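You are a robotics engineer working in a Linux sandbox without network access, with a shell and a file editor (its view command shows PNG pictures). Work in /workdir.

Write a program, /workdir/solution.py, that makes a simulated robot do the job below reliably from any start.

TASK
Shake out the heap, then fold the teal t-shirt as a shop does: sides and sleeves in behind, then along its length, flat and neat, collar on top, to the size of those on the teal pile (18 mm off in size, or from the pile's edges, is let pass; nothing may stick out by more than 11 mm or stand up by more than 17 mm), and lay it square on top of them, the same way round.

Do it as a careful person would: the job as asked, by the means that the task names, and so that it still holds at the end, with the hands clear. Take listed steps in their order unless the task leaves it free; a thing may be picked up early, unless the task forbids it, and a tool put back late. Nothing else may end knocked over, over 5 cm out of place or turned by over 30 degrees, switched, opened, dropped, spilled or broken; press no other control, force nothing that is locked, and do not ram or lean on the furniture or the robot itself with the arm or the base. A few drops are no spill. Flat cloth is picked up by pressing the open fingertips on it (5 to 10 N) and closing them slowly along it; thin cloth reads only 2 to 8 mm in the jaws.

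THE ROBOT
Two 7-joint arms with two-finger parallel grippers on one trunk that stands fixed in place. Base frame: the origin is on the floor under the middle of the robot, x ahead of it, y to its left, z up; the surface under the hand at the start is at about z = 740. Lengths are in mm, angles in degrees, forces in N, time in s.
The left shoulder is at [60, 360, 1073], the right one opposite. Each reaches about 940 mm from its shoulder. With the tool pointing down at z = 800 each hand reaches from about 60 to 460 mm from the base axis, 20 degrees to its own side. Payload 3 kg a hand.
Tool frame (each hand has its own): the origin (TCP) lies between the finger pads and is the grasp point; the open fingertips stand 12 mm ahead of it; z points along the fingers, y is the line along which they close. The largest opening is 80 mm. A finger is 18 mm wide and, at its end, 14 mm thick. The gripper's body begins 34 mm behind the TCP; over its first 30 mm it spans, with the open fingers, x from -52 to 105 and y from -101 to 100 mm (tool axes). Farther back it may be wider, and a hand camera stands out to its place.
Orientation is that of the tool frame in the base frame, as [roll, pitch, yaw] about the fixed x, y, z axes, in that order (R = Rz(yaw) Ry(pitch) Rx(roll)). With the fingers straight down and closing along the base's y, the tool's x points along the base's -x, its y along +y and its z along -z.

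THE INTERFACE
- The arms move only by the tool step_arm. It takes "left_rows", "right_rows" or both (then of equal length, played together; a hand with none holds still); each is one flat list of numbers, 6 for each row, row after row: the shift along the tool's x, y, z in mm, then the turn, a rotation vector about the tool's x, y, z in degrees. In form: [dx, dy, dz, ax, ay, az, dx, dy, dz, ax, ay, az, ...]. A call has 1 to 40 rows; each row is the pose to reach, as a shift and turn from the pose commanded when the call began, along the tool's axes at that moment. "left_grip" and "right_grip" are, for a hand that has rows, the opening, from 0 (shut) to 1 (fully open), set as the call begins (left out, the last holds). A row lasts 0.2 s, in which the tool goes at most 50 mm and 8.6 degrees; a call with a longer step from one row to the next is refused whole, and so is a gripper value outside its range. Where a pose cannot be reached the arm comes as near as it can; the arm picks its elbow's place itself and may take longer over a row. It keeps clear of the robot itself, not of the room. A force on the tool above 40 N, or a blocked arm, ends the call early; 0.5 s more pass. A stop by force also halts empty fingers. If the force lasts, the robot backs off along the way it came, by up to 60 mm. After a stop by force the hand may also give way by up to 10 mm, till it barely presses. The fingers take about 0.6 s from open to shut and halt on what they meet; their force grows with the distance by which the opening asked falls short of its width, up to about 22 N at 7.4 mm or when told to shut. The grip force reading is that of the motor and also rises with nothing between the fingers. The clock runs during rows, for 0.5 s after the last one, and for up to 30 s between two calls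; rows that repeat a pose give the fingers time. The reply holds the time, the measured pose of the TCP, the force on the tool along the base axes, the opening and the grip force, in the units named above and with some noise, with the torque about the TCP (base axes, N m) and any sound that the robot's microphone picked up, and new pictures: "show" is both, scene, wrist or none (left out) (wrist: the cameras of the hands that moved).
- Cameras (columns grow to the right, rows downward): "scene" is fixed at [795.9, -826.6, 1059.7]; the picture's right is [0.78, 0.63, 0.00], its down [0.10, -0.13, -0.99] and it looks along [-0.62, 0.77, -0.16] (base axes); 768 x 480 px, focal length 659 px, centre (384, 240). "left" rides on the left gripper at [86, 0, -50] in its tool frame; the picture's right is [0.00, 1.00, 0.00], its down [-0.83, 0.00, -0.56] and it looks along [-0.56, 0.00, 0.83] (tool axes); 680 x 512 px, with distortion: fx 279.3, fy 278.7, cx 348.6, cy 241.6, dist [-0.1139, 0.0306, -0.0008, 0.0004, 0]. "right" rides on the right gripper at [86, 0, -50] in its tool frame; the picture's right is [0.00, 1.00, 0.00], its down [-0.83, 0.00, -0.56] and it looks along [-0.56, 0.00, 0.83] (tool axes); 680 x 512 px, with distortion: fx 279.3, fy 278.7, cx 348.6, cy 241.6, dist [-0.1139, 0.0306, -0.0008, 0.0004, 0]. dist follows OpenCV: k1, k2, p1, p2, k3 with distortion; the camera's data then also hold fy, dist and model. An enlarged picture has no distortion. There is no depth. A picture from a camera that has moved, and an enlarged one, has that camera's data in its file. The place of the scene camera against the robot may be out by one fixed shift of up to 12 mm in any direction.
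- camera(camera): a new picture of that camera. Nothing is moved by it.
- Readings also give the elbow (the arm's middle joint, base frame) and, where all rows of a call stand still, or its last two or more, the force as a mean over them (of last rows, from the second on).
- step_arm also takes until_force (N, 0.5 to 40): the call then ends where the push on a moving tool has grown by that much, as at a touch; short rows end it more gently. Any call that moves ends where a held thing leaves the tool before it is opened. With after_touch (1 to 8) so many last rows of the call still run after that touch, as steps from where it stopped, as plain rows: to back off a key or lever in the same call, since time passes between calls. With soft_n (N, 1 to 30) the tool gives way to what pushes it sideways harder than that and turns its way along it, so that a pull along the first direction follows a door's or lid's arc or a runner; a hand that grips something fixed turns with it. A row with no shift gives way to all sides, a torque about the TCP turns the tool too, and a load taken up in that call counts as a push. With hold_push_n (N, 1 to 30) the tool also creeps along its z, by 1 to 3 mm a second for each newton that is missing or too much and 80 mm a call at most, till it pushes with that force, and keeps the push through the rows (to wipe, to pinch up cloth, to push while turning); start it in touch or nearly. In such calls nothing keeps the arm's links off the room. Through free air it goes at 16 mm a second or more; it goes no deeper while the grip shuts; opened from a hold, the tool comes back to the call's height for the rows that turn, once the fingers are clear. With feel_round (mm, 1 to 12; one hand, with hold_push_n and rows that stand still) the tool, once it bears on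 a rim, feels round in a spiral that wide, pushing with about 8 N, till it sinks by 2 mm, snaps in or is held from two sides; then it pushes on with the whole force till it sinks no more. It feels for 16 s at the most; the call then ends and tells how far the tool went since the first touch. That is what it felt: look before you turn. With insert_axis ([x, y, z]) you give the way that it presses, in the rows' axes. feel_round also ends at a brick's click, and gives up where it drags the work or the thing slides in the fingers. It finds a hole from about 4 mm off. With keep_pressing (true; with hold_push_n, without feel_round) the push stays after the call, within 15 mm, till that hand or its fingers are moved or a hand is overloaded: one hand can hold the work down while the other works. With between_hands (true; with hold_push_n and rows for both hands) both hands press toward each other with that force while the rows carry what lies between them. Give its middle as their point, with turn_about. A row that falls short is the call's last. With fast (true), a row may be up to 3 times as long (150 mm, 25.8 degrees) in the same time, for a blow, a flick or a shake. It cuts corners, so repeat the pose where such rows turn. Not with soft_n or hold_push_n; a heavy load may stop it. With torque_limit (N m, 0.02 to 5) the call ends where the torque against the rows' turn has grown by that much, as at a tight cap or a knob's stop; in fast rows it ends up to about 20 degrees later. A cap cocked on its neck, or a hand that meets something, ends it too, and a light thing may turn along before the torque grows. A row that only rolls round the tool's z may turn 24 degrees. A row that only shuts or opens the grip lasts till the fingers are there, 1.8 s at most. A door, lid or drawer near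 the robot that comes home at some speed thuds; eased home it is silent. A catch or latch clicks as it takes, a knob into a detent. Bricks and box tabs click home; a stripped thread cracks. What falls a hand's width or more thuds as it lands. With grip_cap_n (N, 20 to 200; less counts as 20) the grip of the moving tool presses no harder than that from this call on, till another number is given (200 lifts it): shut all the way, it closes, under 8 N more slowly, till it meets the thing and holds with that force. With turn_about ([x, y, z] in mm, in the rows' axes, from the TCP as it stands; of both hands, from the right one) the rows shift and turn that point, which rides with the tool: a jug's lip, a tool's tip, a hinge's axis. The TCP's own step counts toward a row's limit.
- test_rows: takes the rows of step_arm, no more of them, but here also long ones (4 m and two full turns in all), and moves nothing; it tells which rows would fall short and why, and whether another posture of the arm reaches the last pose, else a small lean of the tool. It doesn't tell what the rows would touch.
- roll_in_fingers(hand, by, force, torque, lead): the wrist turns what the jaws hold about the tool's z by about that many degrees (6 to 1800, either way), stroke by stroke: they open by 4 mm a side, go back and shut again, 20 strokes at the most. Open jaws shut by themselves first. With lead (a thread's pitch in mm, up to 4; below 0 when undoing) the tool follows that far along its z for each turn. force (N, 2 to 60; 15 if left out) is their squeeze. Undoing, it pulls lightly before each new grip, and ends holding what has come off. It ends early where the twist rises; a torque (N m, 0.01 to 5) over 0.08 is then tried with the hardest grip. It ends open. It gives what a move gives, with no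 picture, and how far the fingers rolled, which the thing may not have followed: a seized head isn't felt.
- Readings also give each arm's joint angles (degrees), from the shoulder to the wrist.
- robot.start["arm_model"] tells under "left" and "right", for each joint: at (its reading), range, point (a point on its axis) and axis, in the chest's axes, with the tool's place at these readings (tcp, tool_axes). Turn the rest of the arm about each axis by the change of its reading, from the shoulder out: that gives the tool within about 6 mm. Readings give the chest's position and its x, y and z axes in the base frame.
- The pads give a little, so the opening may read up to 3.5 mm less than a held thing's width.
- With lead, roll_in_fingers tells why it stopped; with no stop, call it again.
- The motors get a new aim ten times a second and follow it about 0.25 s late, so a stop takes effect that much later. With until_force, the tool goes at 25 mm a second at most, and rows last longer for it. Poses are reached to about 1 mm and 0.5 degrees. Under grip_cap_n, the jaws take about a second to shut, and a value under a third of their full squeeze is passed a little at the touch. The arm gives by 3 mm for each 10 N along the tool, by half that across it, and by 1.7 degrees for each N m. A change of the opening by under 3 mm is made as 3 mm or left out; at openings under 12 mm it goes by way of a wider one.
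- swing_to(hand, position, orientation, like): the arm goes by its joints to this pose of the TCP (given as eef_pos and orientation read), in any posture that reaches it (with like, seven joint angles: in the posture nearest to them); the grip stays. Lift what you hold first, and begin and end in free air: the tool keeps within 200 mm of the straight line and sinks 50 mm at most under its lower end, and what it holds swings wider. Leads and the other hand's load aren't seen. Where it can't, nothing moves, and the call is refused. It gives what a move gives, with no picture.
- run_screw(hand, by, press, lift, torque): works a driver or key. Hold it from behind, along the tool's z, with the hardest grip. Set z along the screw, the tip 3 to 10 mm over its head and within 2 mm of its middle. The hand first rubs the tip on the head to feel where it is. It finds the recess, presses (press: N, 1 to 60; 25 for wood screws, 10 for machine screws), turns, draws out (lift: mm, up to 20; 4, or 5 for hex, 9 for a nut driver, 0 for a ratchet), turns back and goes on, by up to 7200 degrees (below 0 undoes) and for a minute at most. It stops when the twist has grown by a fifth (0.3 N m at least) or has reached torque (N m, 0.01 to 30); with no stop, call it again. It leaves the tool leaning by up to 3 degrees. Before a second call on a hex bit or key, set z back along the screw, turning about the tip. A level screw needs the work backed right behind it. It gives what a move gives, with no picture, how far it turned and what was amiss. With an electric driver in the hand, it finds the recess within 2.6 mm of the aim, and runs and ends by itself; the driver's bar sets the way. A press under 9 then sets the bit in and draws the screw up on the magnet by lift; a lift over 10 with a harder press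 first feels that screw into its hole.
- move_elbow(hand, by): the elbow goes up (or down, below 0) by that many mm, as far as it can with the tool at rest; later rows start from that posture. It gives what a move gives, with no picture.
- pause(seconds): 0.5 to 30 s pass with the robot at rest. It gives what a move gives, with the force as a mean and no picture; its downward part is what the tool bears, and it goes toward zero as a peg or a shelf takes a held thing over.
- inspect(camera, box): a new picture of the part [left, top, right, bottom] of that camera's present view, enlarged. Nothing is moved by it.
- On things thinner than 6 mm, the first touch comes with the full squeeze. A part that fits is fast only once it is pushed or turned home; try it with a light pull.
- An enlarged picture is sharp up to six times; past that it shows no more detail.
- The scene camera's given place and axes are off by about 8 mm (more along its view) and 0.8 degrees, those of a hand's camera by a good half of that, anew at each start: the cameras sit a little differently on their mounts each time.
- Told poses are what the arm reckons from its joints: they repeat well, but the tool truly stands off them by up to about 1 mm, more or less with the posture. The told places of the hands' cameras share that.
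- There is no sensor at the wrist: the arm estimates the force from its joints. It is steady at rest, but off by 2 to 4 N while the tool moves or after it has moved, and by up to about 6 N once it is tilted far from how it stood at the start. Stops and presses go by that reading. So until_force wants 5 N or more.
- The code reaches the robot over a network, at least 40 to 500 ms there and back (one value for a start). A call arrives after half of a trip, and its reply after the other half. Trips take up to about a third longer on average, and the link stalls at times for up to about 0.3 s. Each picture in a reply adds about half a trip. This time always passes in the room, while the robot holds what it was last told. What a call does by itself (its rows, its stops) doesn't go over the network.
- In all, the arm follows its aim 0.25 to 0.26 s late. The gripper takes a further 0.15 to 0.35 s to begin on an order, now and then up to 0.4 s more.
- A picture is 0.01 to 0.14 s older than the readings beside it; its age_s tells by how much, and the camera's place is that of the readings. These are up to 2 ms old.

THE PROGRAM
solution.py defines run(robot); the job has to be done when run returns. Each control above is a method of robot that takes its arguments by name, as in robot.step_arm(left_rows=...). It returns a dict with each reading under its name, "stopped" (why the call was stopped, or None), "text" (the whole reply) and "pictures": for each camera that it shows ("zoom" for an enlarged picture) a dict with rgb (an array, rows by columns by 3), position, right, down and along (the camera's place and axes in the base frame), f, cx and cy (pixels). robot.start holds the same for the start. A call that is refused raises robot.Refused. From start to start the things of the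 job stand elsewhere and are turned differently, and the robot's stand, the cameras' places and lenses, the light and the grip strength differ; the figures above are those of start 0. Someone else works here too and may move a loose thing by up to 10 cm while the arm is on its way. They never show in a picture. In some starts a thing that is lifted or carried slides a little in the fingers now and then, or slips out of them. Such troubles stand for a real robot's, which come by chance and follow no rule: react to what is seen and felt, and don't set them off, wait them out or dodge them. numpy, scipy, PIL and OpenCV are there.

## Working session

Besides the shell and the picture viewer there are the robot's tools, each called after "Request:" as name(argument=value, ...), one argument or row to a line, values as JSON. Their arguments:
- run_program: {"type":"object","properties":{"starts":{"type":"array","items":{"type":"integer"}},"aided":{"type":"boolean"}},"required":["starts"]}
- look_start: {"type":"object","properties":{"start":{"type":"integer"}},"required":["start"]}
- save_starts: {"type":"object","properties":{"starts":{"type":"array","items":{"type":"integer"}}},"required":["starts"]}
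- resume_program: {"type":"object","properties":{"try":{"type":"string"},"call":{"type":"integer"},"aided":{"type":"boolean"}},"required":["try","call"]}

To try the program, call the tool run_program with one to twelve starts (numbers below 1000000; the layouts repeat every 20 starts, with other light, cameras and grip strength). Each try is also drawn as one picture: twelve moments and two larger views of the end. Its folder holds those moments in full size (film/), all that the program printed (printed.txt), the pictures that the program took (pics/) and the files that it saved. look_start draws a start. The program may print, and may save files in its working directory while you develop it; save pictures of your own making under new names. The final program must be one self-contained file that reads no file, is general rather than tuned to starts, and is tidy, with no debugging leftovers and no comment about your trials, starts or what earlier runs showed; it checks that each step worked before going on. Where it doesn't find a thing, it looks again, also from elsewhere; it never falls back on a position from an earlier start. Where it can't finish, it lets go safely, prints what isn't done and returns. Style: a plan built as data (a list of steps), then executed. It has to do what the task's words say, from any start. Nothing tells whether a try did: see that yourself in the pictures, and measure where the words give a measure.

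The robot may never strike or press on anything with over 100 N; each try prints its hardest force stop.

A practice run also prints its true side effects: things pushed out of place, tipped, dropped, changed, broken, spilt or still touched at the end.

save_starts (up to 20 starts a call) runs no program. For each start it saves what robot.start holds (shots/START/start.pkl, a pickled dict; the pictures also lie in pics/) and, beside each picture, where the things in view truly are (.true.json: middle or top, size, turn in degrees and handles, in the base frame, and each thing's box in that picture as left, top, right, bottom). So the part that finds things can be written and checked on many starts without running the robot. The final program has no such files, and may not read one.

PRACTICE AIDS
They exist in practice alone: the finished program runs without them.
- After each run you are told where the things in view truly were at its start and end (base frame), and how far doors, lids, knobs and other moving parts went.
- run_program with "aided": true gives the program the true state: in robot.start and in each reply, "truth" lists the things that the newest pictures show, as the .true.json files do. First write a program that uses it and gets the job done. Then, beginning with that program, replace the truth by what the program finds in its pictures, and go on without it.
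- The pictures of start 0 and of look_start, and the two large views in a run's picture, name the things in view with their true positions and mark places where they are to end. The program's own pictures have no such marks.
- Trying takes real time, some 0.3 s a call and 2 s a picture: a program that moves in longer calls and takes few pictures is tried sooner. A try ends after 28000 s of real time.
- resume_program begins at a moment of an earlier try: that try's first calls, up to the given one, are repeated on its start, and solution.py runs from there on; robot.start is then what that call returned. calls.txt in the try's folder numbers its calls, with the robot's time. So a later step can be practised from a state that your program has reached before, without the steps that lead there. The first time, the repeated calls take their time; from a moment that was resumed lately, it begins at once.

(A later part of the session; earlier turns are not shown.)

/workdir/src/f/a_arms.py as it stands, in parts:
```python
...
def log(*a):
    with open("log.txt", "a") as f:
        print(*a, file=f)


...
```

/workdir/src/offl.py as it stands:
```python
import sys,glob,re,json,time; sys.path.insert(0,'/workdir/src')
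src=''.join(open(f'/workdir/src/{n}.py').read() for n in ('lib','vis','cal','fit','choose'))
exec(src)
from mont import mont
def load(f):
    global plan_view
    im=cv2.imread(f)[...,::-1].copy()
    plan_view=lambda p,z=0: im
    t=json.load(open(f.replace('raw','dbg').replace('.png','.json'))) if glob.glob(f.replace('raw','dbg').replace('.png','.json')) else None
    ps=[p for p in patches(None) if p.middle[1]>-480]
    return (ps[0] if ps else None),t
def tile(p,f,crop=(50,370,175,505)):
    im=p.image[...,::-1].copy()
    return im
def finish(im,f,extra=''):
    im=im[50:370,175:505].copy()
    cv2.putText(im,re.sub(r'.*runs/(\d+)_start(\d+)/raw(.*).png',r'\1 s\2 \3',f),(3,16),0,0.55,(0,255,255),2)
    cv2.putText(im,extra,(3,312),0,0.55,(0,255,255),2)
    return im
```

```bash
cd /workdir; cat src/f/c_shape.py; cat src/res.py; cat src/boxes.py; cat src/final.py; cat src/exp.py; cat xb.sh
```

```text
# ------------------------------------------------------------------------------------------------ the shirt's shape

# Half of the flat shirt's outline, and its neckline: (along it from the hem, across it from the middle line).
HALF = vec((0, 172), (293, 172), (270, 235), (383, 262), (444, 140), (470, 80), (488, 55), (479, 40), (474, 20),
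           (473, 0))
OUTLINE = np.vstack([HALF, HALF[-2::-1] * (1, -1)])
MARKS = {name: [HALF[k], HALF[k] * (1, -1)] for name, k in (("hem", 0), ("cuff", 2), ("sleeve", 3), ("shoulder", 4))}
CHEST = vec(270, 0)
NECKLINE = vec((-15, 0), (-14, 20), (-9, 40), (0, 55), (-7, 64), (-18, 80), (-31, 110), (-44, 140))


def signed_distance(mask):
    return CELL * np.where(mask, 0.5 - ndi.distance_transform_edt(mask), ndi.distance_transform_edt(~mask) - 0.5)


@lru_cache
def outline_field():
    corners = np.int32(np.round((OUTLINE + (450, 700))[:, ::-1] / CELL * 16))
    return signed_distance(cv2.fillPoly(np.zeros((700, 700), "u1"), [corners], 1, shift=4) > 0)


def off_shirt(own):
    """How far points in the flat shirt's own axes lie outside its outline."""
    return ndi.map_coordinates(outline_field(), np.moveaxis((own + (450, 700)) / CELL, -1, 0), order=1, mode="nearest")


def frame(deg):
    return vec(toward(deg), left_of(toward(deg)))


class Lay:
    """The flat shirt, creased once along a line (which may miss it) and laid on the table."""

    def __init__(self, angle, offset, turn=0, x=0, y=0):
        """The line's heading and offset on the shirt, then its heading and place on the table."""
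        self.own, self.axes, self.origin = frame(angle), frame(turn), vec(x, y)
        self.own_origin = CHEST - offset * self.own[1]

    def layers(self, xy):
        """How far points of the table lie outside the part that lies flat, and outside the part turned over."""
        local = (xy - self.origin) @ self.axes.T
        return [np.maximum(off_shirt(self.own_origin + (local * (1, s)) @ self.own), -local[..., 1]) for s in (1, -1)]

    def off(self, xy):
        return np.minimum(*self.layers(xy))

    def side(self, own):
        """How far points of the shirt lie from the line, below 0 on the part that is turned over."""
        return (own - self.own_origin) @ self.own[1]

    def place(self, own):
        """Where points of the shirt lie on the table."""
        along = (own - self.own_origin) @ self.own[0]
        return self.origin + np.stack([along, np.abs(self.side(own))], -1) @ self.axes


@lru_cache
def lay_shapes():
    """A grid of points, crease lines with the middle of the shape that each makes, and those shapes on the grid."""
    grid = np.stack(np.meshgrid(*[np.arange(-360, 361, 12.0)] * 2), -1).reshape(-1, 2)
    lines, shapes = [], []
    for angle in range(0, 360, 6):
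        for offset in range(0, 301, 15):
            lay = Lay(angle, offset)
            middle = (grid + (0, 300))[lay.off(grid + (0, 300)) < 0].mean(0)
            lines.append((angle, offset, middle))
            shapes.append(lay.off(grid + middle) < 0)
    return grid, lines, np.array(shapes, "f4")


def fit_lay(patch):
    """The lay, creased about across the table, that explains an outline best, and its misfit."""
    grid, lines, shapes = lay_shapes()
    turns = np.arange(70, 111, 4)
    seen = np.array([patch.covers(patch.middle + grid @ frame(turn)) for turn in turns], "f4")
    common = shapes @ seen.T
    share = common / (shapes.sum(1)[:, None] + seen.sum(1) - common)
    field, rim = signed_distance(patch.mask), patch.rim[::4]
    dense = np.vstack([np.linspace(a, b, int(np.linalg.norm(a - b) / 12) + 1, endpoint=False)
                       for a, b in zip(OUTLINE, np.roll(OUTLINE, -1, 0))])
    weight = np.where(np.abs(dense[:, 1]) > 180, 0.25, 1.0)

    def misses(x):
        lay = Lay(*x)
        outside = ndi.map_coordinates(field, to_cells(lay.place(dense)), order=1, mode="nearest")
        off = lay.off(rim)
        return np.r_[np.where(off > 0, off, 0.6 * off), weight * np.maximum(outside, 0)]

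    guesses = []
    for i in np.argsort(-share.max(1))[:300]:
        (angle, offset, middle), turn = lines[i], turns[share[i].argmax()]
        if all(max(abs(wrap(angle - g[0])), abs(offset - g[1]) / 2.5, abs(turn - g[2])) > 20 for g in guesses):
            guesses.append((angle, offset, turn, *(patch.middle - middle @ frame(turn))))
    fits = [least_squares(misses, x, loss="soft_l1", f_scale=5, x_scale=(1, 4, 1, 4, 4), max_nfev=25)
            for x in guesses[:10]]
    best = min(fits, key=lambda fit: fit.cost)
    return Lay(*best.x), best.cost / len(rim)


def corner_of(patch, lay, mark):
    """The corner of the outline at a mark of the shirt; None where it is hidden or lies on other cloth."""
    expected = lay.place(mark)
    near = patch.rim[np.linalg.norm(patch.rim - expected, axis=1) < 75]
    if not len(near):
        return None
    corner = near[np.argmax(near @ unit(expected - patch.middle))]
    inner = mark + 12 * unit(CHEST - mark)
    doubled = lay.layers(lay.place(inner)[None])[int(lay.side(inner) >= 0)][0] < 0 and abs(lay.side(mark)) > 60
    return None if doubled or np.linalg.norm(corner - expected) > 65 else corner


def next_hold(shirt):
    """What to take hold of to open the shirt further: "hem", "sleeves" or just a "tip", and where."""
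    lay, misfit = fit_lay(shirt)
    log("   misfit", round(misfit))  # dev

    def free(points, apart):
        return all(q is not None for q in points) and np.linalg.norm(points[0] - points[1]) > apart

    if misfit < 50:
        hems, tips = ([corner_of(shirt, lay, mark) for mark in MARKS[name]] for name in ("hem", "sleeve"))
        if free(hems, 270) and max(min(map(lay.side, MARKS[name])) for name in ("hem", "cuff")) > 150:
            return "hem", hems
        for k, mark in enumerate(MARKS["shoulder"]):
            if tips[k] is None and abs(lay.side(mark)) < 90:
                tips[k] = shirt.extreme(unit(lay.place(mark) - shirt.middle) + (0.5, 0))
        if free(tips, 250):
            return "sleeves", tips
        if free(hems, 270):
            return "hem", hems
    return "tip", [shirt.extreme(vec(-1, 0))]


def find_neck(patch, hem, up):
    """How badly the far end from the hem fits a neckline, and the middle between the collar's points."""
    t = np.arange(-115, 116, 5.0)
    shape = np.interp(np.abs(t), NECKLINE[:, 1], NECKLINE[:, 0])
    basis = np.column_stack([np.ones_like(t), t, (t / 115) ** 2])
    across = np.arange(-220, 221, 5.0)
    top = [(patch.edge(hem + k * left_of(up), up, 600) - hem) @ up for k in across]
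    fits = []
    for shift in np.arange(-70, 71, 2.0):
        rest = np.interp(t + shift, across, top) - shape
        length, slope, bow = np.linalg.lstsq(basis, rest, rcond=None)[0]
        fits.append((np.std(rest - basis @ (length, slope, bow)) + 3 * abs(slope) + 0.1 * abs(bow), shift, length))
    misfit, shift, length = min(fits)
    return misfit, hem + length * up + shift * left_of(up)


class Body:
    """The shirt's measures, taken as if it lay open with its collar toward the robot."""

    def __init__(self, patch):
        up, stations = vec(-1, 0), np.arange(50, 211, 10.0)
        for _ in range(2):
            across = left_of(up)
            end = np.median([patch.edge(patch.middle + t * across, -up) @ up for t in range(-120, 121, 20)])
            spine = [(end + s) * up + (patch.middle @ across) * across for s in stations]
            sides = vec([[patch.edge(q, way * across) @ across for way in (1, -1)] for q in spine])
            slope, offset = np.polyfit(stations, sides.mean(1), 1)
            self.hem, up = end * up + offset * across, unit(up + slope * across)
        widths = sides[:, 0] - sides[:, 1]
        misfit, neck = find_neck(patch, self.hem, up)
        self.length = np.linalg.norm(neck - self.hem)
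        self.up = unit(neck - self.hem)
        self.out = {h: -SIDE[h] * left_of(self.up) for h in HANDS}
        self.corners = {h: patch.extreme(self.out[h] - self.up) for h in HANDS}
        self.cuffs = {h: patch.extreme(self.out[h] + 0.2 * self.up) for h in HANDS}
        self.sleeves_out = all((self.cuffs[h] - neck) @ self.out[h] > 198 for h in HANDS)
        self.square = 285 < widths.min() and widths.max() < 375 and self.up[0] < -0.9
        self.open = self.square and misfit < 6.5 and 425 < self.length < 515
        self.info = f"w{widths.min():.0f}-{widths.max():.0f} m{misfit:.1f} L{self.length:.0f} r" + ",".join(f"{(self.cuffs[h] - neck) @ self.out[h]:.0f}" for h in HANDS)  # dev
"""Per-start digest of a dev run."""
import sys,glob,json,re,numpy as np
run=sys.argv[1]
for d in sorted(glob.glob(f'runs/{run}_start*'),key=lambda d:int(d.split('start')[1])):
    L=open(d+'/log.txt').read(); out=[]
    for n in ('foldside','measurepacket','laid','pre','smooth','done'):
        f=sorted(glob.glob(f'{d}/dbg*_{n}.json'))
        if f:
            t=json.load(open(f[-1])); c=np.array(t['own_corners']); out.append(f"{n} D={np.linalg.norm(c[0,:2]-c[1,:2]):.0f} z={t['top_z']:.0f}")
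    print('==',d.split('/')[1],re.search(r"^\{.*\}",L,re.M)[0]); print('    ',' | '.join(out))
    ev=[]
    for l in L.split('\n'):
        if l.startswith('STATE'): m=re.match(r'STATE (\w+) area \S+ (.*) (\w+) print (\w+)',l); ev.append(m[1]+('P' if m[4]=='True' else ''))
        elif l.startswith(('TROUBLE','FAILED','MISSED','STRIP','PACKET','CLEAR','SWING')): ev.append(l[:90])
        elif l.startswith('OUTLINE') and 'done' not in l: ev.append(l.split('] ')[0]+']')
        elif re.match(r'#\d+ .*SHORT',l): ev.append(l.split(' t=')[0])
        elif re.match(r'#\d+ .*stop=(?!None)',l) and not re.match(r'#\d+ (spread:1[34]|slide_pile:15)',l): ev.append(l.split(' t=')[0]+l.split('stop=')[1][:70])
    print('    ',' | '.join(ev))
import sys,glob,re,numpy as np
run=sys.argv[1]
fr=lambda d:np.array([[np.cos(np.radians(d)),np.sin(np.radians(d))],[-np.sin(np.radians(d)),np.cos(np.radians(d))]])
for d in sorted(glob.glob(f'runs/{run}_start*'),key=lambda d:int(d.split('start')[1])):
    L=open(d+'/log.txt').read().split('\n')
    P=[eval(l[l.index('[(['):]) for l in L if l.startswith(('PILE','OUTLINE')) and '[([' in l]
    P=[sorted(p,key=lambda b:-b[0][2]) for p in P]
    def rel(a,b): return (fr(a[1])@(np.array(b[0][:2])-a[0][:2])).round().tolist(),b[1]-a[1]
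    near=[p for p in P if p[0][0][1]>-400 and len(p)==2]
    print(d[5:],'home',P[0][0][:2],'lower',rel(*P[0]) if len(P[0])==2 else None,'| near',near and (near[0][0][:2],rel(*near[0])),'| end upper',rel(P[0][0],P[-1][0]),'lower',rel(*P[-1]) if len(P[-1])==2 else P[-1])
"""Outline of the laid shirt in the frame of the true upper box."""
import sys; sys.path.insert(0,'/workdir/src')
from offl import *
import offl,os
run=sys.argv[1]; tiles=[]; name=os.environ.get('NAME','laid')
for s in sys.argv[2:]:
    L=open(f'runs/{run}_start{s}/log.txt').read()
    fs=sorted(glob.glob(f'runs/{run}_start{s}/raw*{name}.png'))
    if not fs: continue
    fs=fs[-1:]
    m=re.findall(r'OUTLINE '+name+r' .*?\[\(\[(.*?)\], (\S+),',L)[-1]
    c=np.array(eval(m[0]))[:2]; deg=float(m[1]); u=toward(deg); v=left_of(u)
    im=cv2.imread(fs[0])[...,::-1].copy(); offl.plan_view=lambda p,z=0: im
    p=min(offl.patches(None),key=lambda p:np.linalg.norm(p.middle-c))
    t=json.load(open(fs[0].replace('raw','dbg').replace('.png','.json')))
    st=lambda q:[int(round(x)) for x in ((np.array(q)[:2]-c)@u,(np.array(q)[:2]-c)@v)]
    S,T=(p.points-c)@u,(p.points-c)@v
    print(s,'s',S.min().round(),S.max().round(),'t',T.min().round(),T.max().round(),'top',t['top_z'],'mid',st(t['centre']),'N',st(t['neck']),'own',[st(q) for q in t['own_corners']],'corners',[st(q)+[int(q[2])] for q in t['corners']])
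    k=np.arange(150,-150,-1.); g=c+k[:,None,None]*u+k[None,:,None]*v
    rc=((vec(X1,Y1)-g)/PX).astype('f4'); o=cv2.remap(im[...,::-1],rc[...,1],rc[...,0],cv2.INTER_CUBIC)
    cv2.rectangle(o,(150-107,150-122),(150+107,150+122),(0,255,255),1); cv2.putText(o,f"s{s} {t['top_z']:.0f}",(3,16),0,0.55,(0,0,255),2); tiles.append(o)
mont(tiles,min(6,len(tiles)),300,'m.png')


STATES = {
    14: dict(mounts=([1.76,2.14,-14.15,-0.32,0.14,-0.14], [0.56,0.54,2.78,-0.14,-0.38,0.47]), pile=(498.2, -246.8, 2.6), home=(538.7, -677, -7.3)),
    6: dict(mounts=([-1.91,2.61,1.93,-0.2,-0.54,0.25], [0.08,5.03,9.59,0.38,0.26,-0.26]), pile=(501.5, -246.9, 2.7), home=(540, -677, 0)),
}


def boxed(x, y, deg):
    return Box(vec(x, y), toward(deg), 226, 199)


def say(A, name):
    t = A.truth
    c = np.array(t["own_corners"])
    print(f"{name:10s} t={A.last['time']:.1f} D={np.linalg.norm(c[0] - c[1]):.0f} top={t['top_z']:.0f} H={c[:2].round().tolist()} S={c[2:].round().tolist()} N={np.round(t['neck']).tolist()}")


def resumed(robot, k):
    job, s = Job(robot), STATES[k]
    job.mounts = dict(zip(HANDS, map(vec, s["mounts"])))
    job.pile, job.home = boxed(*s["pile"]), boxed(*s["home"])
    job.box = box_of(job.look(TABLE + 14, (450, 20, 1180)), vec(-1, 0))
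    say(job.arms, "packet")
    print(job.box)
    return job


def result(job, name="laid"):
    A, pile = job.arms, job.pile
    job.pile_height = PILE_TOP + 14
    top = job.over_pile(job.pile_among)
    spans = (top.rim - pile.middle) @ frame(heading(pile.up)).T
    dump(name, top, truth=A.truth)
    log("OUTLINE", name, [], A.boxes)
    say(A, name)
    st = lambda q: [*((vec(q)[:2] - pile.middle) @ frame(heading(pile.up)).T).round().tolist(), q[2]]
    print("   spans", spans.min(0).round(), spans.max(0).round(), "corners", [st(q) for q in A.truth["corners"]])
#!/bin/sh
cd /workdir; python3 build.py dev; cat src/exp.py src/$1.py >> solution.py
```

```bash
cd /workdir; python3 src/res.py 021; python3 src/boxes.py 021; python3 src/final.py 021 100 101 103 106 108 110 111 112 115 116 118 119
```

```text
== 021_start100 {'layout': 0, 'half': (99, 103), 'depth': 22, 'high': 95}
     foldside D=62 z=781 | measurepacket D=70 z=782 | laid D=64 z=815 | pre D=64 z=812 | smooth D=64 z=811 | done D=63 z=811
     diagonal | sleeves | hem | MISSED edge | STRIP [523.  25.] -177.7 480 202 | PACKET [657.  26.] 4.5 234 207 0.98 [3.0, 4.0, 2.0, 2.0] | PACKET [658.  26.] 4.4 234 207 0.98 [3.0, 3.0, 2.0, 2.0] | OUTLINE laid [5.9, 2.8, -0.9, 4.8] | OUTLINE smooth [6.0, 2.8, 2.7, 4.6]
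== 021_start101 {'layout': 1, 'half': (103, 104), 'depth': 22, 'high': 80}
     foldside D=76 z=771 | measurepacket D=74 z=773 | laid D=69 z=815 | pre D=69 z=810 | smooth D=69 z=810 | done D=69 z=811
     diagonal | sleeves | hem | STRIP [522.  16.] 178.8 481 206 | MISSED edge | MISSED edge | PACKET [653.  15.] -4.9 235 208 0.99 [2.0, 1.0, 1.0, 1.0] | PACKET [653.  16.] -4.8 236 209 0.99 [2.0, 1.0, 1.0, 1.0] | OUTLINE laid [2.8, 4.4, 2.5, 0.0] | OUTLINE smooth [4.6, 4.9, 5.1, -1.1]
== 021_start103 {'layout': 3, 'half': (103, 104), 'depth': 27, 'high': 95}
     foldside D=95 z=780 | measurepacket D=97 z=775 | laid D=89 z=817 | pre D=89 z=814 | smooth D=89 z=813 | done D=89 z=814
     diagonal | hem | MISSED edge | STRIP [526.  23.] -177.6 478 208 | PACKET [661.  33.] -0.1 237 213 0.97 [1.0, 3.0, 1.0, 1.0] | PACKET [661.  32.] -0.1 237 212 0.97 [1.0, 4.0, 1.0, 1.0] | OUTLINE laid [3.6, 6.5, 3.8, 1.2] | OUTLINE smooth [3.6, 6.4, 4.5, 1.3]
== 021_start106 {'layout': 6, 'half': (99, 103), 'depth': 27, 'high': 95}
     foldside D=52 z=787 | measurepacket D=60 z=780 | laid D=58 z=820 | pre D=58 z=813 | smooth D=59 z=813 | done D=57 z=813
     diagonal | TROUBLE stopped in row 14 (right hand): the held thing left the tool; the commanded pose i | failed | tipP | sleeves | hemP | cuff | sleeves | hem | tip | hem | sleeves | hem | MISSED edge | MISSED edge | STRIP [524.  27.] 177.5 482 206 | PACKET [659.  20.] -5.8 237 216 0.95 [4.0, 2.0, 2.0, 5.0] | PACKET [659.  19.] -5.8 238 216 0.95 [3.0, 3.0, 2.0, 5.0] | OUTLINE laid [0.9, 8.8, -2.9, 4.3] | OUTLINE smooth [1.0, 9.5, 1.0, 4.6]
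== 021_start108 {'layout': 8, 'half': (99, 103), 'depth': 22, 'high': 110}
     foldside D=71 z=778 | measurepacket D=64 z=783 | laid D=72 z=812 | pre D=72 z=811 | smooth D=72 z=808 | done D=72 z=808
     diagonalP | sleevesP | hemP | cuff | sleeves | hem | MISSED edge | STRIP [533.  31.] -178.1 473 201 | PACKET [665.  35.] 1.6 228 201 0.97 [2.0, 1.0, 1.0, 2.0] | PACKET [664.  35.] 1.5 228 201 0.97 [2.0, 1.0, 2.0, 2.0] | OUTLINE laid [-5.5, 0.8, -1.1, -2.8] | OUTLINE smooth [-5.5, 1.0, 2.3, -2.9]
== 021_start110 {'layout': 10, 'half': (99, 103), 'depth': 27, 'high': 80}
     foldside D=62 z=781 | measurepacket D=62 z=777 | laid D=58 z=815 | pre D=58 z=814 | smooth D=58 z=810 | done D=57 z=808
     diagonal | sleeves | hem | MISSED edge | STRIP [528.  47.] 178.5 476 201 | PACKET [660.  45.] -2.2 229 204 0.98 [1.0, 1.0, 2.0, 2.0] | PACKET [661.  46.] -2.1 229 204 0.98 [2.0, 1.0, 1.0, 2.0] | OUTLINE laid [-9.9, -0.5, 12.1, 1.5] | OUTLINE smooth [-9.9, -0.5, 12.1, 1.5] | FAILED pat it flat the shirt's edges lie [-10.0, -0.0, 12.0, 2.0] mm outside the pile's
== 021_start111 {'layout': 11, 'half': (103, 104), 'depth': 27, 'high': 110}
     foldside D=67 z=773 | measurepacket D=71 z=781 | laid D=62 z=818 | pre D=61 z=812 | smooth D=61 z=812 | done D=63 z=812
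     diagonal | hem | STRIP [529.  23.] -176.7 481 210 | PACKET [657.  30.] 3.6 237 217 0.97 [3.0, 2.0, 2.0, 2.0] | PACKET [656.  30.] 3.5 237 217 0.97 [3.0, 2.0, 2.0, 2.0] | OUTLINE laid [3.3, 4.9, 4.1, 14.0] | OUTLINE smooth [3.3, 3.4, 4.5, 14.1] | FAILED pat it flat the shirt's edges lie [3.0, 3.0, 5.0, 14.0] mm outside the pile's
== 021_start112 {'layout': 12, 'half': (99, 103), 'depth': 22, 'high': 95}
     foldside D=49 z=775 | measurepacket D=59 z=783 | laid D=60 z=817 | pre D=60 z=811 | smooth D=60 z=810 | done D=61 z=809
     diagonal | hem | FAILED fold the other side in the fold is off its line | #70 let_go:1 SHORT | #72 let_go:1 SHORT | CLEAR a hand did not get there | diagonal | tip | tipP | tipP | hemP | cuff | sleeves | hem | STRIP [531.  28.] -178.2 476 193 | MISSED edge | PACKET [663.  33.] 0.4 233 201 0.96 [2.0, 3.0, 0.0, 1.0] | PACKET [663.  33.] 0.3 233 201 0.97 [2.0, 3.0, 0.0, 1.0] | OUTLINE laid [-8.0, -2.3, 11.4, -4.0] | OUTLINE smooth [-8.8, -1.3, 10.2, -2.0]
== 021_start115 {'layout': 15, 'half': (103, 104), 'depth': 27, 'high': 95}
     foldside D=70 z=781 | measurepacket D=75 z=788 | laid D=73 z=819 | pre D=73 z=816 | smooth D=73 z=816 | done D=73 z=816
     diagonal | tipP | hem | STRIP [528.  12.] 178.6 478 210 | PACKET [655.   9.] 0.4 237 212 0.96 [3.0, 1.0, 1.0, 1.0] | PACKET [655.   9.] 0.4 238 213 0.96 [3.0, 1.0, 1.0, 1.0] | OUTLINE laid [6.4, 3.3, 0.2, 3.2] | OUTLINE smooth [6.3, 3.3, 0.9, 3.3]
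== 021_start116 {'layout': 16, 'half': (99, 103), 'depth': 22, 'high': 80}
     foldside D=88 z=778 | measurepacket D=99 z=786 | laid D=84 z=819 | pre D=84 z=818 | smooth D=85 z=818 | done D=84 z=818
     diagonal | tip | sleeves | hem | STRIP [534.  20.] -174.5 476 205 | MISSED edge | PACKET [666.  34.] 2.6 246 210 0.96 [1.0, 1.0, 1.0, 1.0] | PACKET [666.  34.] 2.9 247 210 0.96 [1.0, 1.0, 1.0, 1.0] | OUTLINE laid [14.0, 11.4, 3.3, -5.1] | OUTLINE smooth [15.9, 12.6, 6.2, -4.3] | FAILED pat it flat the shirt's edges lie [16.0, 13.0, 6.0, -4.0] mm outside the pile's
== 021_start118 {'layout': 18, 'half': (99, 103), 'depth': 27, 'high': 95}
     foldside D=60 z=776 | measurepacket D=62 z=782 | laid D=57 z=816 | pre D=57 z=815 | smooth D=59 z=813 | done D=58 z=813
     diagonal | sleeves | hem | STRIP [531.  18.] 178.0 477 202 | PACKET [662.  12.] 0.6 237 207 0.97 [5.0, 3.0, 1.0, 2.0] | PACKET [662.  12.] 0.8 237 207 0.97 [5.0, 3.0, 1.0, 2.0] | OUTLINE laid [7.1, 2.9, -3.7, 2.4] | OUTLINE smooth [7.1, 4.7, -0.2, 1.7]
== 021_start119 {'layout': 19, 'half': (103, 104), 'depth': 27, 'high': 80}
     foldside D=71 z=776 | measurepacket D=78 z=787 | laid D=80 z=816 | pre D=80 z=812 | smooth D=80 z=811 | done D=80 z=811
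     diagonal | hem | STRIP [526.  13.] -179.7 480 204 | PACKET [662.  13.] 0.6 234 209 0.97 [4.0, 1.0, 1.0, 3.0] | PACKET [663.  13.] 0.6 234 209 0.97 [3.0, 1.0, 2.0, 3.0] | OUTLINE laid [-3.0, 1.2, 1.2, 4.6] | OUTLINE smooth [-3.0, 1.2, 5.4, 3.2]
021_start100 home ([474.0, -704.0, 771.0], -12.0) lower ([10.0, -1.0], -3.0) | near (([381.0, 6.0, 771.0], 5.0), ([13.0, -4.0], -2.0)) | end upper ([-1.0, 6.0], 1.0) lower ([9.0, -11.0], -3.0)
021_start101 home ([455.0, -744.0, 771.0], 0.0) lower ([9.0, 4.0], -2.0) | near (([384.0, 38.0, 771.0], -4.0), ([9.0, -8.0], -1.0)) | end upper ([-71.0, 782.0], -4.0) lower ([9.0, -8.0], -1.0)
021_start103 home ([455.0, -730.0, 771.0], -25.0) lower ([7.0, 9.0], -3.0) | near (([387.0, 33.0, 771.0], 1.0), ([8.0, -5.0], -2.0)) | end upper ([7.0, 3.0], -2.0) lower [([463.0, -730.0, 750.0], -27.0, 0)]
021_start106 home ([564.0, -666.0, 771.0], 4.0) lower ([12.0, 7.0], -2.0) | near (([395.0, 46.0, 771.0], -4.0), ([8.0, -8.0], -2.0)) | end upper ([-8.0, 5.0], 0.0) lower ([17.0, -3.0], -2.0)
021_start108 home ([520.0, -689.0, 771.0], -21.0) lower ([8.0, 6.0], -2.0) | near (([397.0, 28.0, 771.0], 3.0), ([10.0, -4.0], -2.0)) | end upper ([1.0, 4.0], 1.0) lower ([11.0, -3.0], -3.0)
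021_start110 home ([480.0, -622.0, 771.0], -9.0) lower ([10.0, -3.0], -2.0) | near (([395.0, 55.0, 771.0], 0.0), ([7.0, -6.0], -3.0)) | end upper ([-15.0, 4.0], -2.0) lower ([29.0, -11.0], 0.0)
021_start111 home ([481.0, -679.0, 771.0], -18.0) lower ([9.0, 4.0], -3.0) | near (([387.0, 13.0, 771.0], 4.0), ([11.0, -3.0], -2.0)) | end upper ([-23.0, 5.0], -1.0) lower ([19.0, -7.0], -1.0)
021_start112 home ([494.0, -637.0, 771.0], -14.0) lower ([10.0, 0.0], -3.0) | near (([394.0, 32.0, 771.0], 2.0), ([8.0, -4.0], -2.0)) | end upper ([-16.0, 3.0], 0.0) lower ([23.0, -9.0], -2.0)
021_start115 home ([547.0, -708.0, 771.0], 21.0) lower ([11.0, 7.0], -2.0) | near (([383.0, 7.0, 771.0], 2.0), ([9.0, -3.0], -2.0)) | end upper ([-3.0, 2.0], 0.0) lower ([9.0, -1.0], -2.0)
021_start116 home ([549.0, -722.0, 771.0], 28.0) lower ([10.0, 5.0], -3.0) | near (([395.0, 20.0, 771.0], 3.0), ([10.0, -3.0], -1.0)) | end upper ([-4.0, 0.0], -1.0) lower ([6.0, -3.0], -1.0)
021_start118 home ([528.0, -655.0, 771.0], 31.0) lower ([9.0, 5.0], -2.0) | near (([390.0, 8.0, 771.0], 2.0), ([9.0, -3.0], -1.0)) | end upper ([-7.0, 2.0], 0.0) lower ([7.0, -4.0], -2.0)
021_start119 home ([574.0, -725.0, 771.0], -11.0) lower ([10.0, -1.0], -2.0) | near (([393.0, 10.0, 771.0], 2.0), ([8.0, -4.0], -3.0)) | end upper ([5.0, 5.0], 1.0) lower ([7.0, -12.0], -3.0)
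100 s -118.0 131.0 t -112.0 110.0 top 815.0 mid [-12, -2] N [88, -4] own [[117, 40], [120, -24], [-24, 20], [8, -25]] corners [[-114, 102, 805], [-109, -106, 807], [133, -94, 791], [134, 96, 787]]
101 s -124.0 126.0 t -108.0 111.0 top 815.0 mid [-14, 0] N [87, 6] own [[118, 32], [122, -37], [-19, 22], [7, -50]] corners [[-113, -108, 791], [134, -92, 787], [129, 105, 780], [-112, 107, 791]]
103 s -131.0 118.0 t -108.0 118.0 top 817.0 mid [-22, 4] N [78, -2] own [[107, 46], [118, -43], [-61, 20], [15, 16]] corners [[-128, 106, 791], [-119, -108, 793], [124, -96, 779], [118, 110, 786]]
106 s -111.0 133.0 t -115.0 117.0 top 820.0 mid [-4, -1] N [106, -5] own [[107, 33], [126, -21], [21, 1], [36, 4]] corners [[-102, -117, 789], [141, -84, 772], [125, 104, 787], [-108, 107, 793]]
108 s -115.0 124.0 t -107.0 107.0 top 812.0 mid [-7, -2] N [103, -6] own [[114, 32], [120, -39], [3, 45], [29, -32]] corners [[-112, 102, 792], [-108, -108, 793], [128, -97, 794], [122, 103, 792]]
110 s -112.0 137.0 t -113.0 106.0 top 815.0 mid [7, -6] N [112, -13] own [[125, 28], [141, -27], [2, 29], [33, -28]] corners [[-94, 97, 795], [-93, -104, 797], [144, -98, 768], [138, 96, 783]]
111 s -110.0 136.0 t -123.0 107.0 top 818.0 mid [4, -8] N [116, -1] own [[126, 22], [129, -41], [22, 2], [5, -44]] corners [[-99, 103, 792], [-93, -114, 786], [142, -98, 778], [145, 93, 771]]
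112 s -113.0 135.0 t -105.0 104.0 top 817.0 mid [8, 0] N [111, -1] own [[130, 30], [144, -28], [-5, 37], [39, -14]] corners [[-97, 103, 792], [-90, -107, 791], [147, -92, 759], [141, 101, 778]]
115 s -123.0 128.0 t -112.0 110.0 top 819.0 mid [-11, -1] N [94, 11] own [[125, 37], [122, -36], [-22, 14], [-4, -45]] corners [[-112, 104, 803], [-111, -108, 792], [133, -91, 792], [132, 109, 781]]
116 s -125.0 136.0 t -104.0 117.0 top 819.0 mid [-20, 3] N [73, 25] own [[118, 43], [123, -41], [-65, 5], [-23, -43]] corners [[-121, 106, 793], [-112, -105, 791], [133, -92, 785], [142, 102, 785]]
118 s -118.0 129.0 t -111.0 109.0 top 816.0 mid [-11, -3] N [94, -10] own [[117, 18], [114, -39], [-17, 29], [7, -14]] corners [[-115, 105, 795], [-114, -108, 792], [134, -95, 786], [134, 90, 784]]
119 s -122.0 120.0 t -112.0 109.0 top 816.0 mid [-16, -2] N [90, 3] own [[112, 31], [113, -49], [-21, 18], [10, -53]] corners [[-112, 103, 796], [-118, -102, 803], [124, -101, 786], [123, 105, 792]]
```

View /workdir/tmp/m.png

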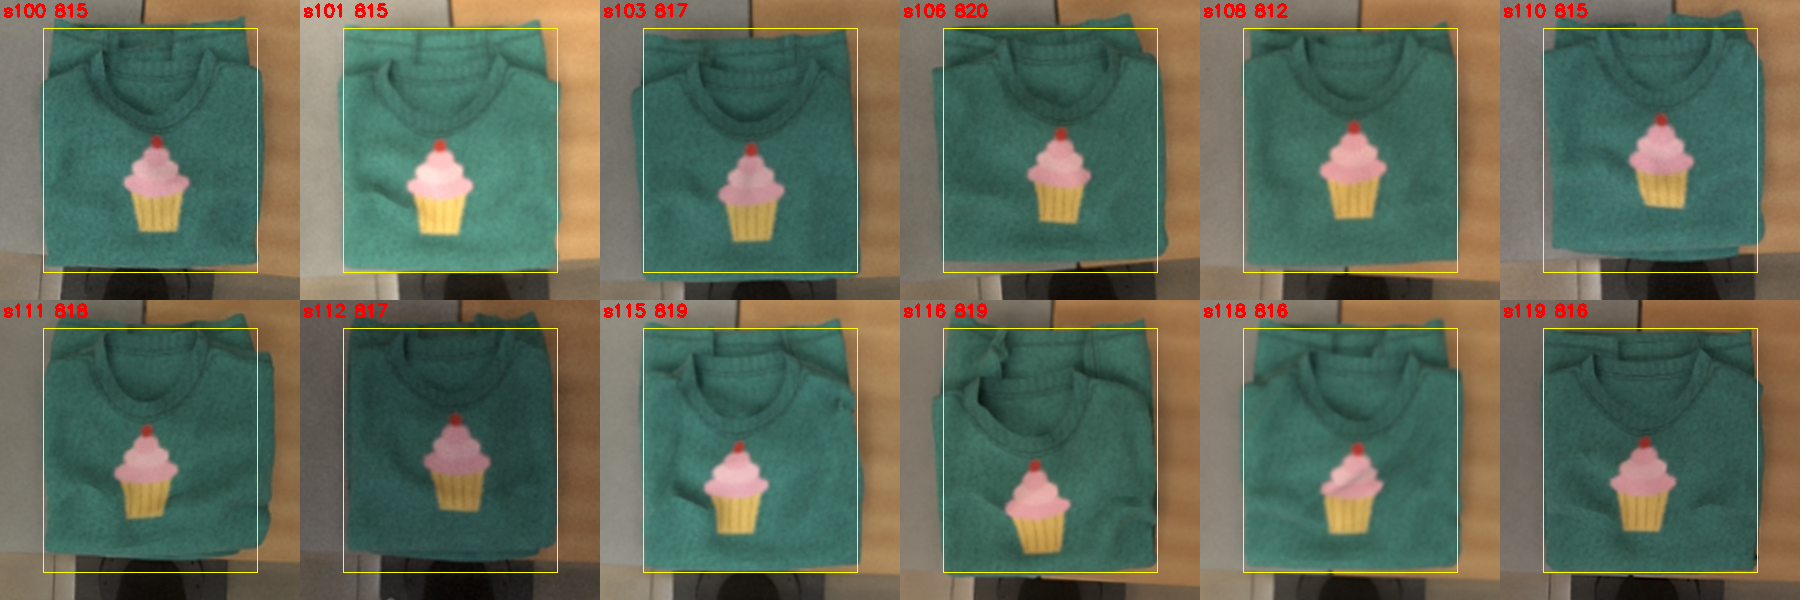

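```bash
cd /workdir; cat > src/lenq.py <<'EOF'
"""Collar against hem: on the table and on the pile."""
import sys,glob,json,re,numpy as np
run=sys.argv[1]
for d in sorted(glob.glob(f'runs/{run}_start*'),key=lambda d:int(d.split('start')[1])):
    L=open(d+'/log.txt').read()
    s=d.split('/')[1]+' '
    v=re.search(r"^\{.*\}",L,re.M)
    for n in ('foldside','measurepacket','laid','smooth'):
        f=sorted(glob.glob(f'{d}/dbg*_{n}.json'))
        if not f: continue
        t=json.load(open(f[-1])); c=np.array(t['corners']); o=np.array(t['own_corners']); N=np.array(t['neck'])
        x=np.sort(c[:,0])
        s+=f"| {n[:5]} ends {x[:2].mean():.0f} {x[2:].mean():.0f} L={x[2:].mean()-x[:2].mean():.0f} H={o[:2,0].mean():.0f} N={N[0]:.0f} H-N={o[:2,0].mean()-N[0]:.0f} "
    print(s, 'MISS' if re.search(r'STRIP.*\n(?:(?!PACKET).*\n)*?MISSED',L) else '', v and v[0][12:])
EOF
python3 src/lenq.py 021; cat runs/021_start110/dbg*_laid.json; echo; grep -n -A14 "lay_on_pile" runs/021_start110/log.txt | cut -c1-220 | head -80
```

```text
021_start100 | folds ends 304 766 L=462 H=752 N=285 H-N=467 | measu ends 548 782 L=234 H=768 N=753 H-N=16 | laid ends 270 513 L=244 H=498 N=468 H-N=30 | smoot ends 264 513 L=248 H=498 N=470 H-N=28   , 'half': (99, 103), 'depth': 22, 'high': 95}
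021_start101 | folds ends 306 768 L=462 H=758 N=283 H-N=474 | measu ends 542 778 L=236 H=769 N=749 H-N=20 | laid ends 272 516 L=244 H=504 N=471 H-N=32 | smoot ends 270 515 L=245 H=504 N=472 H-N=32  MISS , 'half': (103, 104), 'depth': 22, 'high': 80}
021_start103 | folds ends 292 768 L=476 H=764 N=292 H-N=472 | measu ends 548 782 L=234 H=778 N=756 H-N=22 | laid ends 270 515 L=244 H=506 N=472 H-N=34 | smoot ends 268 515 L=246 H=506 N=473 H-N=34   , 'half': (103, 104), 'depth': 27, 'high': 95}
021_start106 | folds ends 306 771 L=466 H=754 N=284 H-N=470 | measu ends 549 781 L=232 H=766 N=764 H-N=2 | laid ends 281 520 L=238 H=503 N=491 H-N=12 | smoot ends 278 519 L=240 H=503 N=493 H-N=10   , 'half': (99, 103), 'depth': 27, 'high': 95}
021_start108 | folds ends 308 773 L=464 H=767 N=297 H-N=470 | measu ends 553 782 L=229 H=777 N=771 H-N=6 | laid ends 282 516 L=234 H=509 N=495 H-N=14 | smoot ends 281 516 L=236 H=509 N=495 H-N=14   , 'half': (99, 103), 'depth': 22, 'high': 110}
021_start110 | folds ends 304 771 L=466 H=764 N=295 H-N=468 | measu ends 552 781 L=228 H=774 N=762 H-N=12 | laid ends 278 512 L=234 H=505 N=483 H-N=22 | smoot ends 277 512 L=235 H=505 N=484 H-N=21   0, 'half': (99, 103), 'depth': 27, 'high': 80}
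021_start111 | folds ends 314 774 L=460 H=758 N=290 H-N=468 | measu ends 541 779 L=238 H=765 N=767 H-N=-2 | laid ends 277 516 L=240 H=500 N=489 H-N=12 | smoot ends 275 516 L=241 H=500 N=490 H-N=10   1, 'half': (103, 104), 'depth': 27, 'high': 110}
021_start112 | folds ends 310 777 L=468 H=766 N=298 H-N=468 | measu ends 548 785 L=236 H=774 N=760 H-N=14 | laid ends 278 516 L=237 H=509 N=483 H-N=26 | smoot ends 277 514 L=238 H=508 N=484 H-N=24  MISS 2, 'half': (99, 103), 'depth': 22, 'high': 95}
021_start115 | folds ends 308 774 L=466 H=766 N=291 H-N=476 | measu ends 542 777 L=234 H=770 N=751 H-N=20 | laid ends 272 515 L=244 H=506 N=477 H-N=30 | smoot ends 268 515 L=248 H=506 N=478 H-N=28   5, 'half': (103, 104), 'depth': 27, 'high': 95}
021_start116 | folds ends 320 776 L=456 H=766 N=298 H-N=468 | measu ends 554 792 L=238 H=784 N=749 H-N=36 | laid ends 279 532 L=253 H=516 N=467 H-N=48 | smoot ends 278 532 L=255 H=516 N=467 H-N=49  MISS 6, 'half': (99, 103), 'depth': 22, 'high': 80}
021_start118 | folds ends 300 776 L=476 H=760 N=294 H-N=466 | measu ends 546 788 L=242 H=773 N=763 H-N=10 | laid ends 276 524 L=248 H=506 N=484 H-N=22 | smoot ends 272 524 L=251 H=505 N=485 H-N=20   8, 'half': (99, 103), 'depth': 27, 'high': 95}
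021_start119 | folds ends 305 772 L=467 H=766 N=288 H-N=478 | measu ends 554 786 L=232 H=779 N=729 H-N=50 | laid ends 277 515 L=238 H=505 N=482 H-N=23 | smoot ends 272 515 L=244 H=505 N=483 H-N=22   9, 'half': (103, 104), 'depth': 27, 'high': 80}
{"name": "teal t-shirt", "centre": [379.0, 53.0, 793.0], "corners": [[281.0, 159.0, 795.0], [275.0, -42.0, 797.0], [512.0, -44.0, 768.0], [513.0, 150.0, 783.0]], "top_z": 815.0, "own_corners": [[498.0, 83.0, 789.0], [512.0, 27.0, 784.0], [375.0, 88.0, 790.0], [404.0, 30.0, 793.0]], "lies_open": 0.28, "neck": [483.0, 42.0, 790.0]}
298:#118 lay_on_pile:12  t=323.9 wall=1893 stop=None
299-   l p=[518.1, 135.0, 850.5] err=1.3/0.3 F=[0.6, -0.7, 0.0] w=6.6 q=[5, 17, 20, 135, -12, 30, -56]
300-   r p=[519.1, -24.7, 849.2] err=2.0/0.4 F=[1.0, 2.9, 2.3] w=7.5 q=[47, 24, -10, 123, 8, 34, -59]
301:#119 lay_on_pile:14  t=327.6 wall=1942 stop=None
302-   l p=[289.5, 133.5, 808.6] err=0.8/0.3 F=[1.2, 0.8, 1.2] w=6.6 q=[14, 4, 28, 169, -11, 9, -38]
303-   r p=[289.3, -25.1, 808.7] err=1.0/0.2 F=[3.0, 0.6, 1.1] w=7.5 q=[63, 11, -6, 154, 5, 14, -38]
304-#120 let_go:1  t=330.7 wall=1974 stop=None
305-   l p=[289.5, 134.1, 878.9] err=0.5/0.3 F=[1.3, 0.6, 1.6] w=64.1 q=[19, -17, 31, 170, 20, 26, -59]
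306-   r p=[289.6, -25.4, 878.6] err=0.8/0.2 F=[0.5, 1.2, 1.7] w=63.8 q=[63, -2, -8, 155, 0, 26, -34]
307:#121 lay_on_pile:17  t=331.9 wall=1976 stop=None
308-   l p=[379.3, 194.4, 919.1] err=0.6/0.4 F=[2.5, 2.1, 1.4] w=64.1 q=[9, -17, 20, 163, 11, 34, -71]
309-   r p=[379.7, -85.4, 919.3] err=0.7/0.3 F=[-0.4, 2.0, 1.6] w=63.8 q=[55, -6, -15, 152, -2, 34, -48]
310-#122 seek:3  t=336.0 wall=1980 stop=None
311-   r p=[442.5, 56.4, 1099.6] err=2.1/0.3 F=[1.0, 1.5, 1.1] w=79.7 q=[58, 14, -19, 95, 20, 92, 36]
312-   l p=[629.9, 480.3, 1029.7] err=0.4/0.2 F=[1.6, 0.7, 2.9] w=80.1 q=[-15, 8, 3, 114, 0, 58, -42]
313-   as_pile [383.  53.] -0.0 245 213 0.94
314-OUTLINE laid [-9.9, -0.5, 12.1, 1.5] [([372.0, 59.0, 771.0], -2.0, 0), ([400.0, 49.0, 750.0], -3.0, 0)]
315-#124 pat_flat:7  t=338.3 wall=1983 stop=None
316-   r p=[294.4, -3.3, 871.5] err=0.6/0.1 F=[-0.8, 0.6, -0.2] w=43.7 q=[66, 2, -9, 151, 0, 26, 56]
317-#125 pat_flat:8  t=345.4 wall=2028 stop=None
318-   r p=[323.7, 54.7, 842.0] err=0.4/0.1 F=[-0.8, 2.6, 1.5] w=43.7 q=[66, 15, -8, 139, 5, 26, 54]
319-#126 pat_flat:8  t=352.4 wall=2079 stop=None
320-   r p=[368.7, 98.3, 842.2] err=0.4/0.2 F=[0.2, 0.6, 1.8] w=43.7 q=[65, 22, -9, 127, 6, 32, 51]
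321-#127 pat_flat:8  t=359.5 wall=2128 stop=None
```

```bash
cd /workdir; ls runs/021_start110 runs/021_start110/film; cat runs/021_start110/printed.txt; tail -40 runs/021_start110/calls.txt | cut -c1-150
```

```text
runs/021_start110:
calls.txt
dbg00_shakeout.json
dbg00_shakeout.png
dbg01_tail.json
dbg01_tail.png
dbg02_tail.json
dbg02_tail.png
dbg03_layout.json
dbg03_layout.png
dbg04_layout.json
dbg04_layout.png
dbg05_layout.json
dbg05_layout.png
dbg06_foldside.json
dbg06_foldside.png
dbg07_foldside.json
dbg07_foldside.png
dbg08_measurepacket.json
dbg08_measurepacket.png
dbg09_measurepacket.json
dbg09_measurepacket.png
dbg10_laid.json
dbg10_laid.png
dbg11_pre.json
dbg11_pre.png
dbg12_smooth.json
dbg12_smooth.png
dbg13_done.json
dbg13_done.png
film
film.png
log.txt
pics
printed.txt
raw00_shakeout.png
raw01_tail.png
raw02_tail.png
raw03_layout.png
raw04_layout.png
raw05_layout.png
raw06_foldside.png
raw07_foldside.png
raw08_measurepacket.png
raw09_measurepacket.png
raw10_laid.png
raw11_pre.png
raw12_smooth.png
raw13_done.png
solution.py

runs/021_start110/film:
00_0s.png
01_26s.png
02_54s.png
03_74s.png
04_100s.png
05_125s.png
06_165s.png
07_199s.png
08_254s.png
09_307s.png
10_386s.png
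11_449s.png
pat it flat: the shirt's edges lie [-10.0, -0.0, 12.0, 2.0] mm outside the pile's
not done: pat it flat
115 320.3 s step_arm
116 321.9 s step_arm
117 323.9 s step_arm
118 327.6 s step_arm
119 330.7 s step_arm
120 331.9 s step_arm
121 336.0 s step_arm
122 336.1 s camera
123 338.3 s step_arm
124 345.4 s step_arm
125 352.4 s step_arm
126 359.5 s step_arm
127 365.9 s step_arm
128 368.1 s step_arm
129 368.3 s camera
130 370.4 s step_arm
131 375.3 s step_arm
132 380.1 s step_arm
133 382.5 s step_arm
134 382.6 s camera
135 384.8 s step_arm
136 386.1 s step_arm
137 389.7 s step_arm
138 391.6 s swing_to
139 395.4 s step_arm
140 395.6 s camera
141 399.7 s step_arm
142 403.4 s step_arm
143 418.5 s step_arm
144 432.7 s step_arm
145 433.5 s step_arm
146 436.1 s step_arm
147 437.1 s step_arm
148 441.3 s step_arm
149 441.5 s camera
150 442.9 s step_arm
151 443.0 s camera
152 445.2 s step_arm
153 446.4 s step_arm
154 448.6 s step_arm
```

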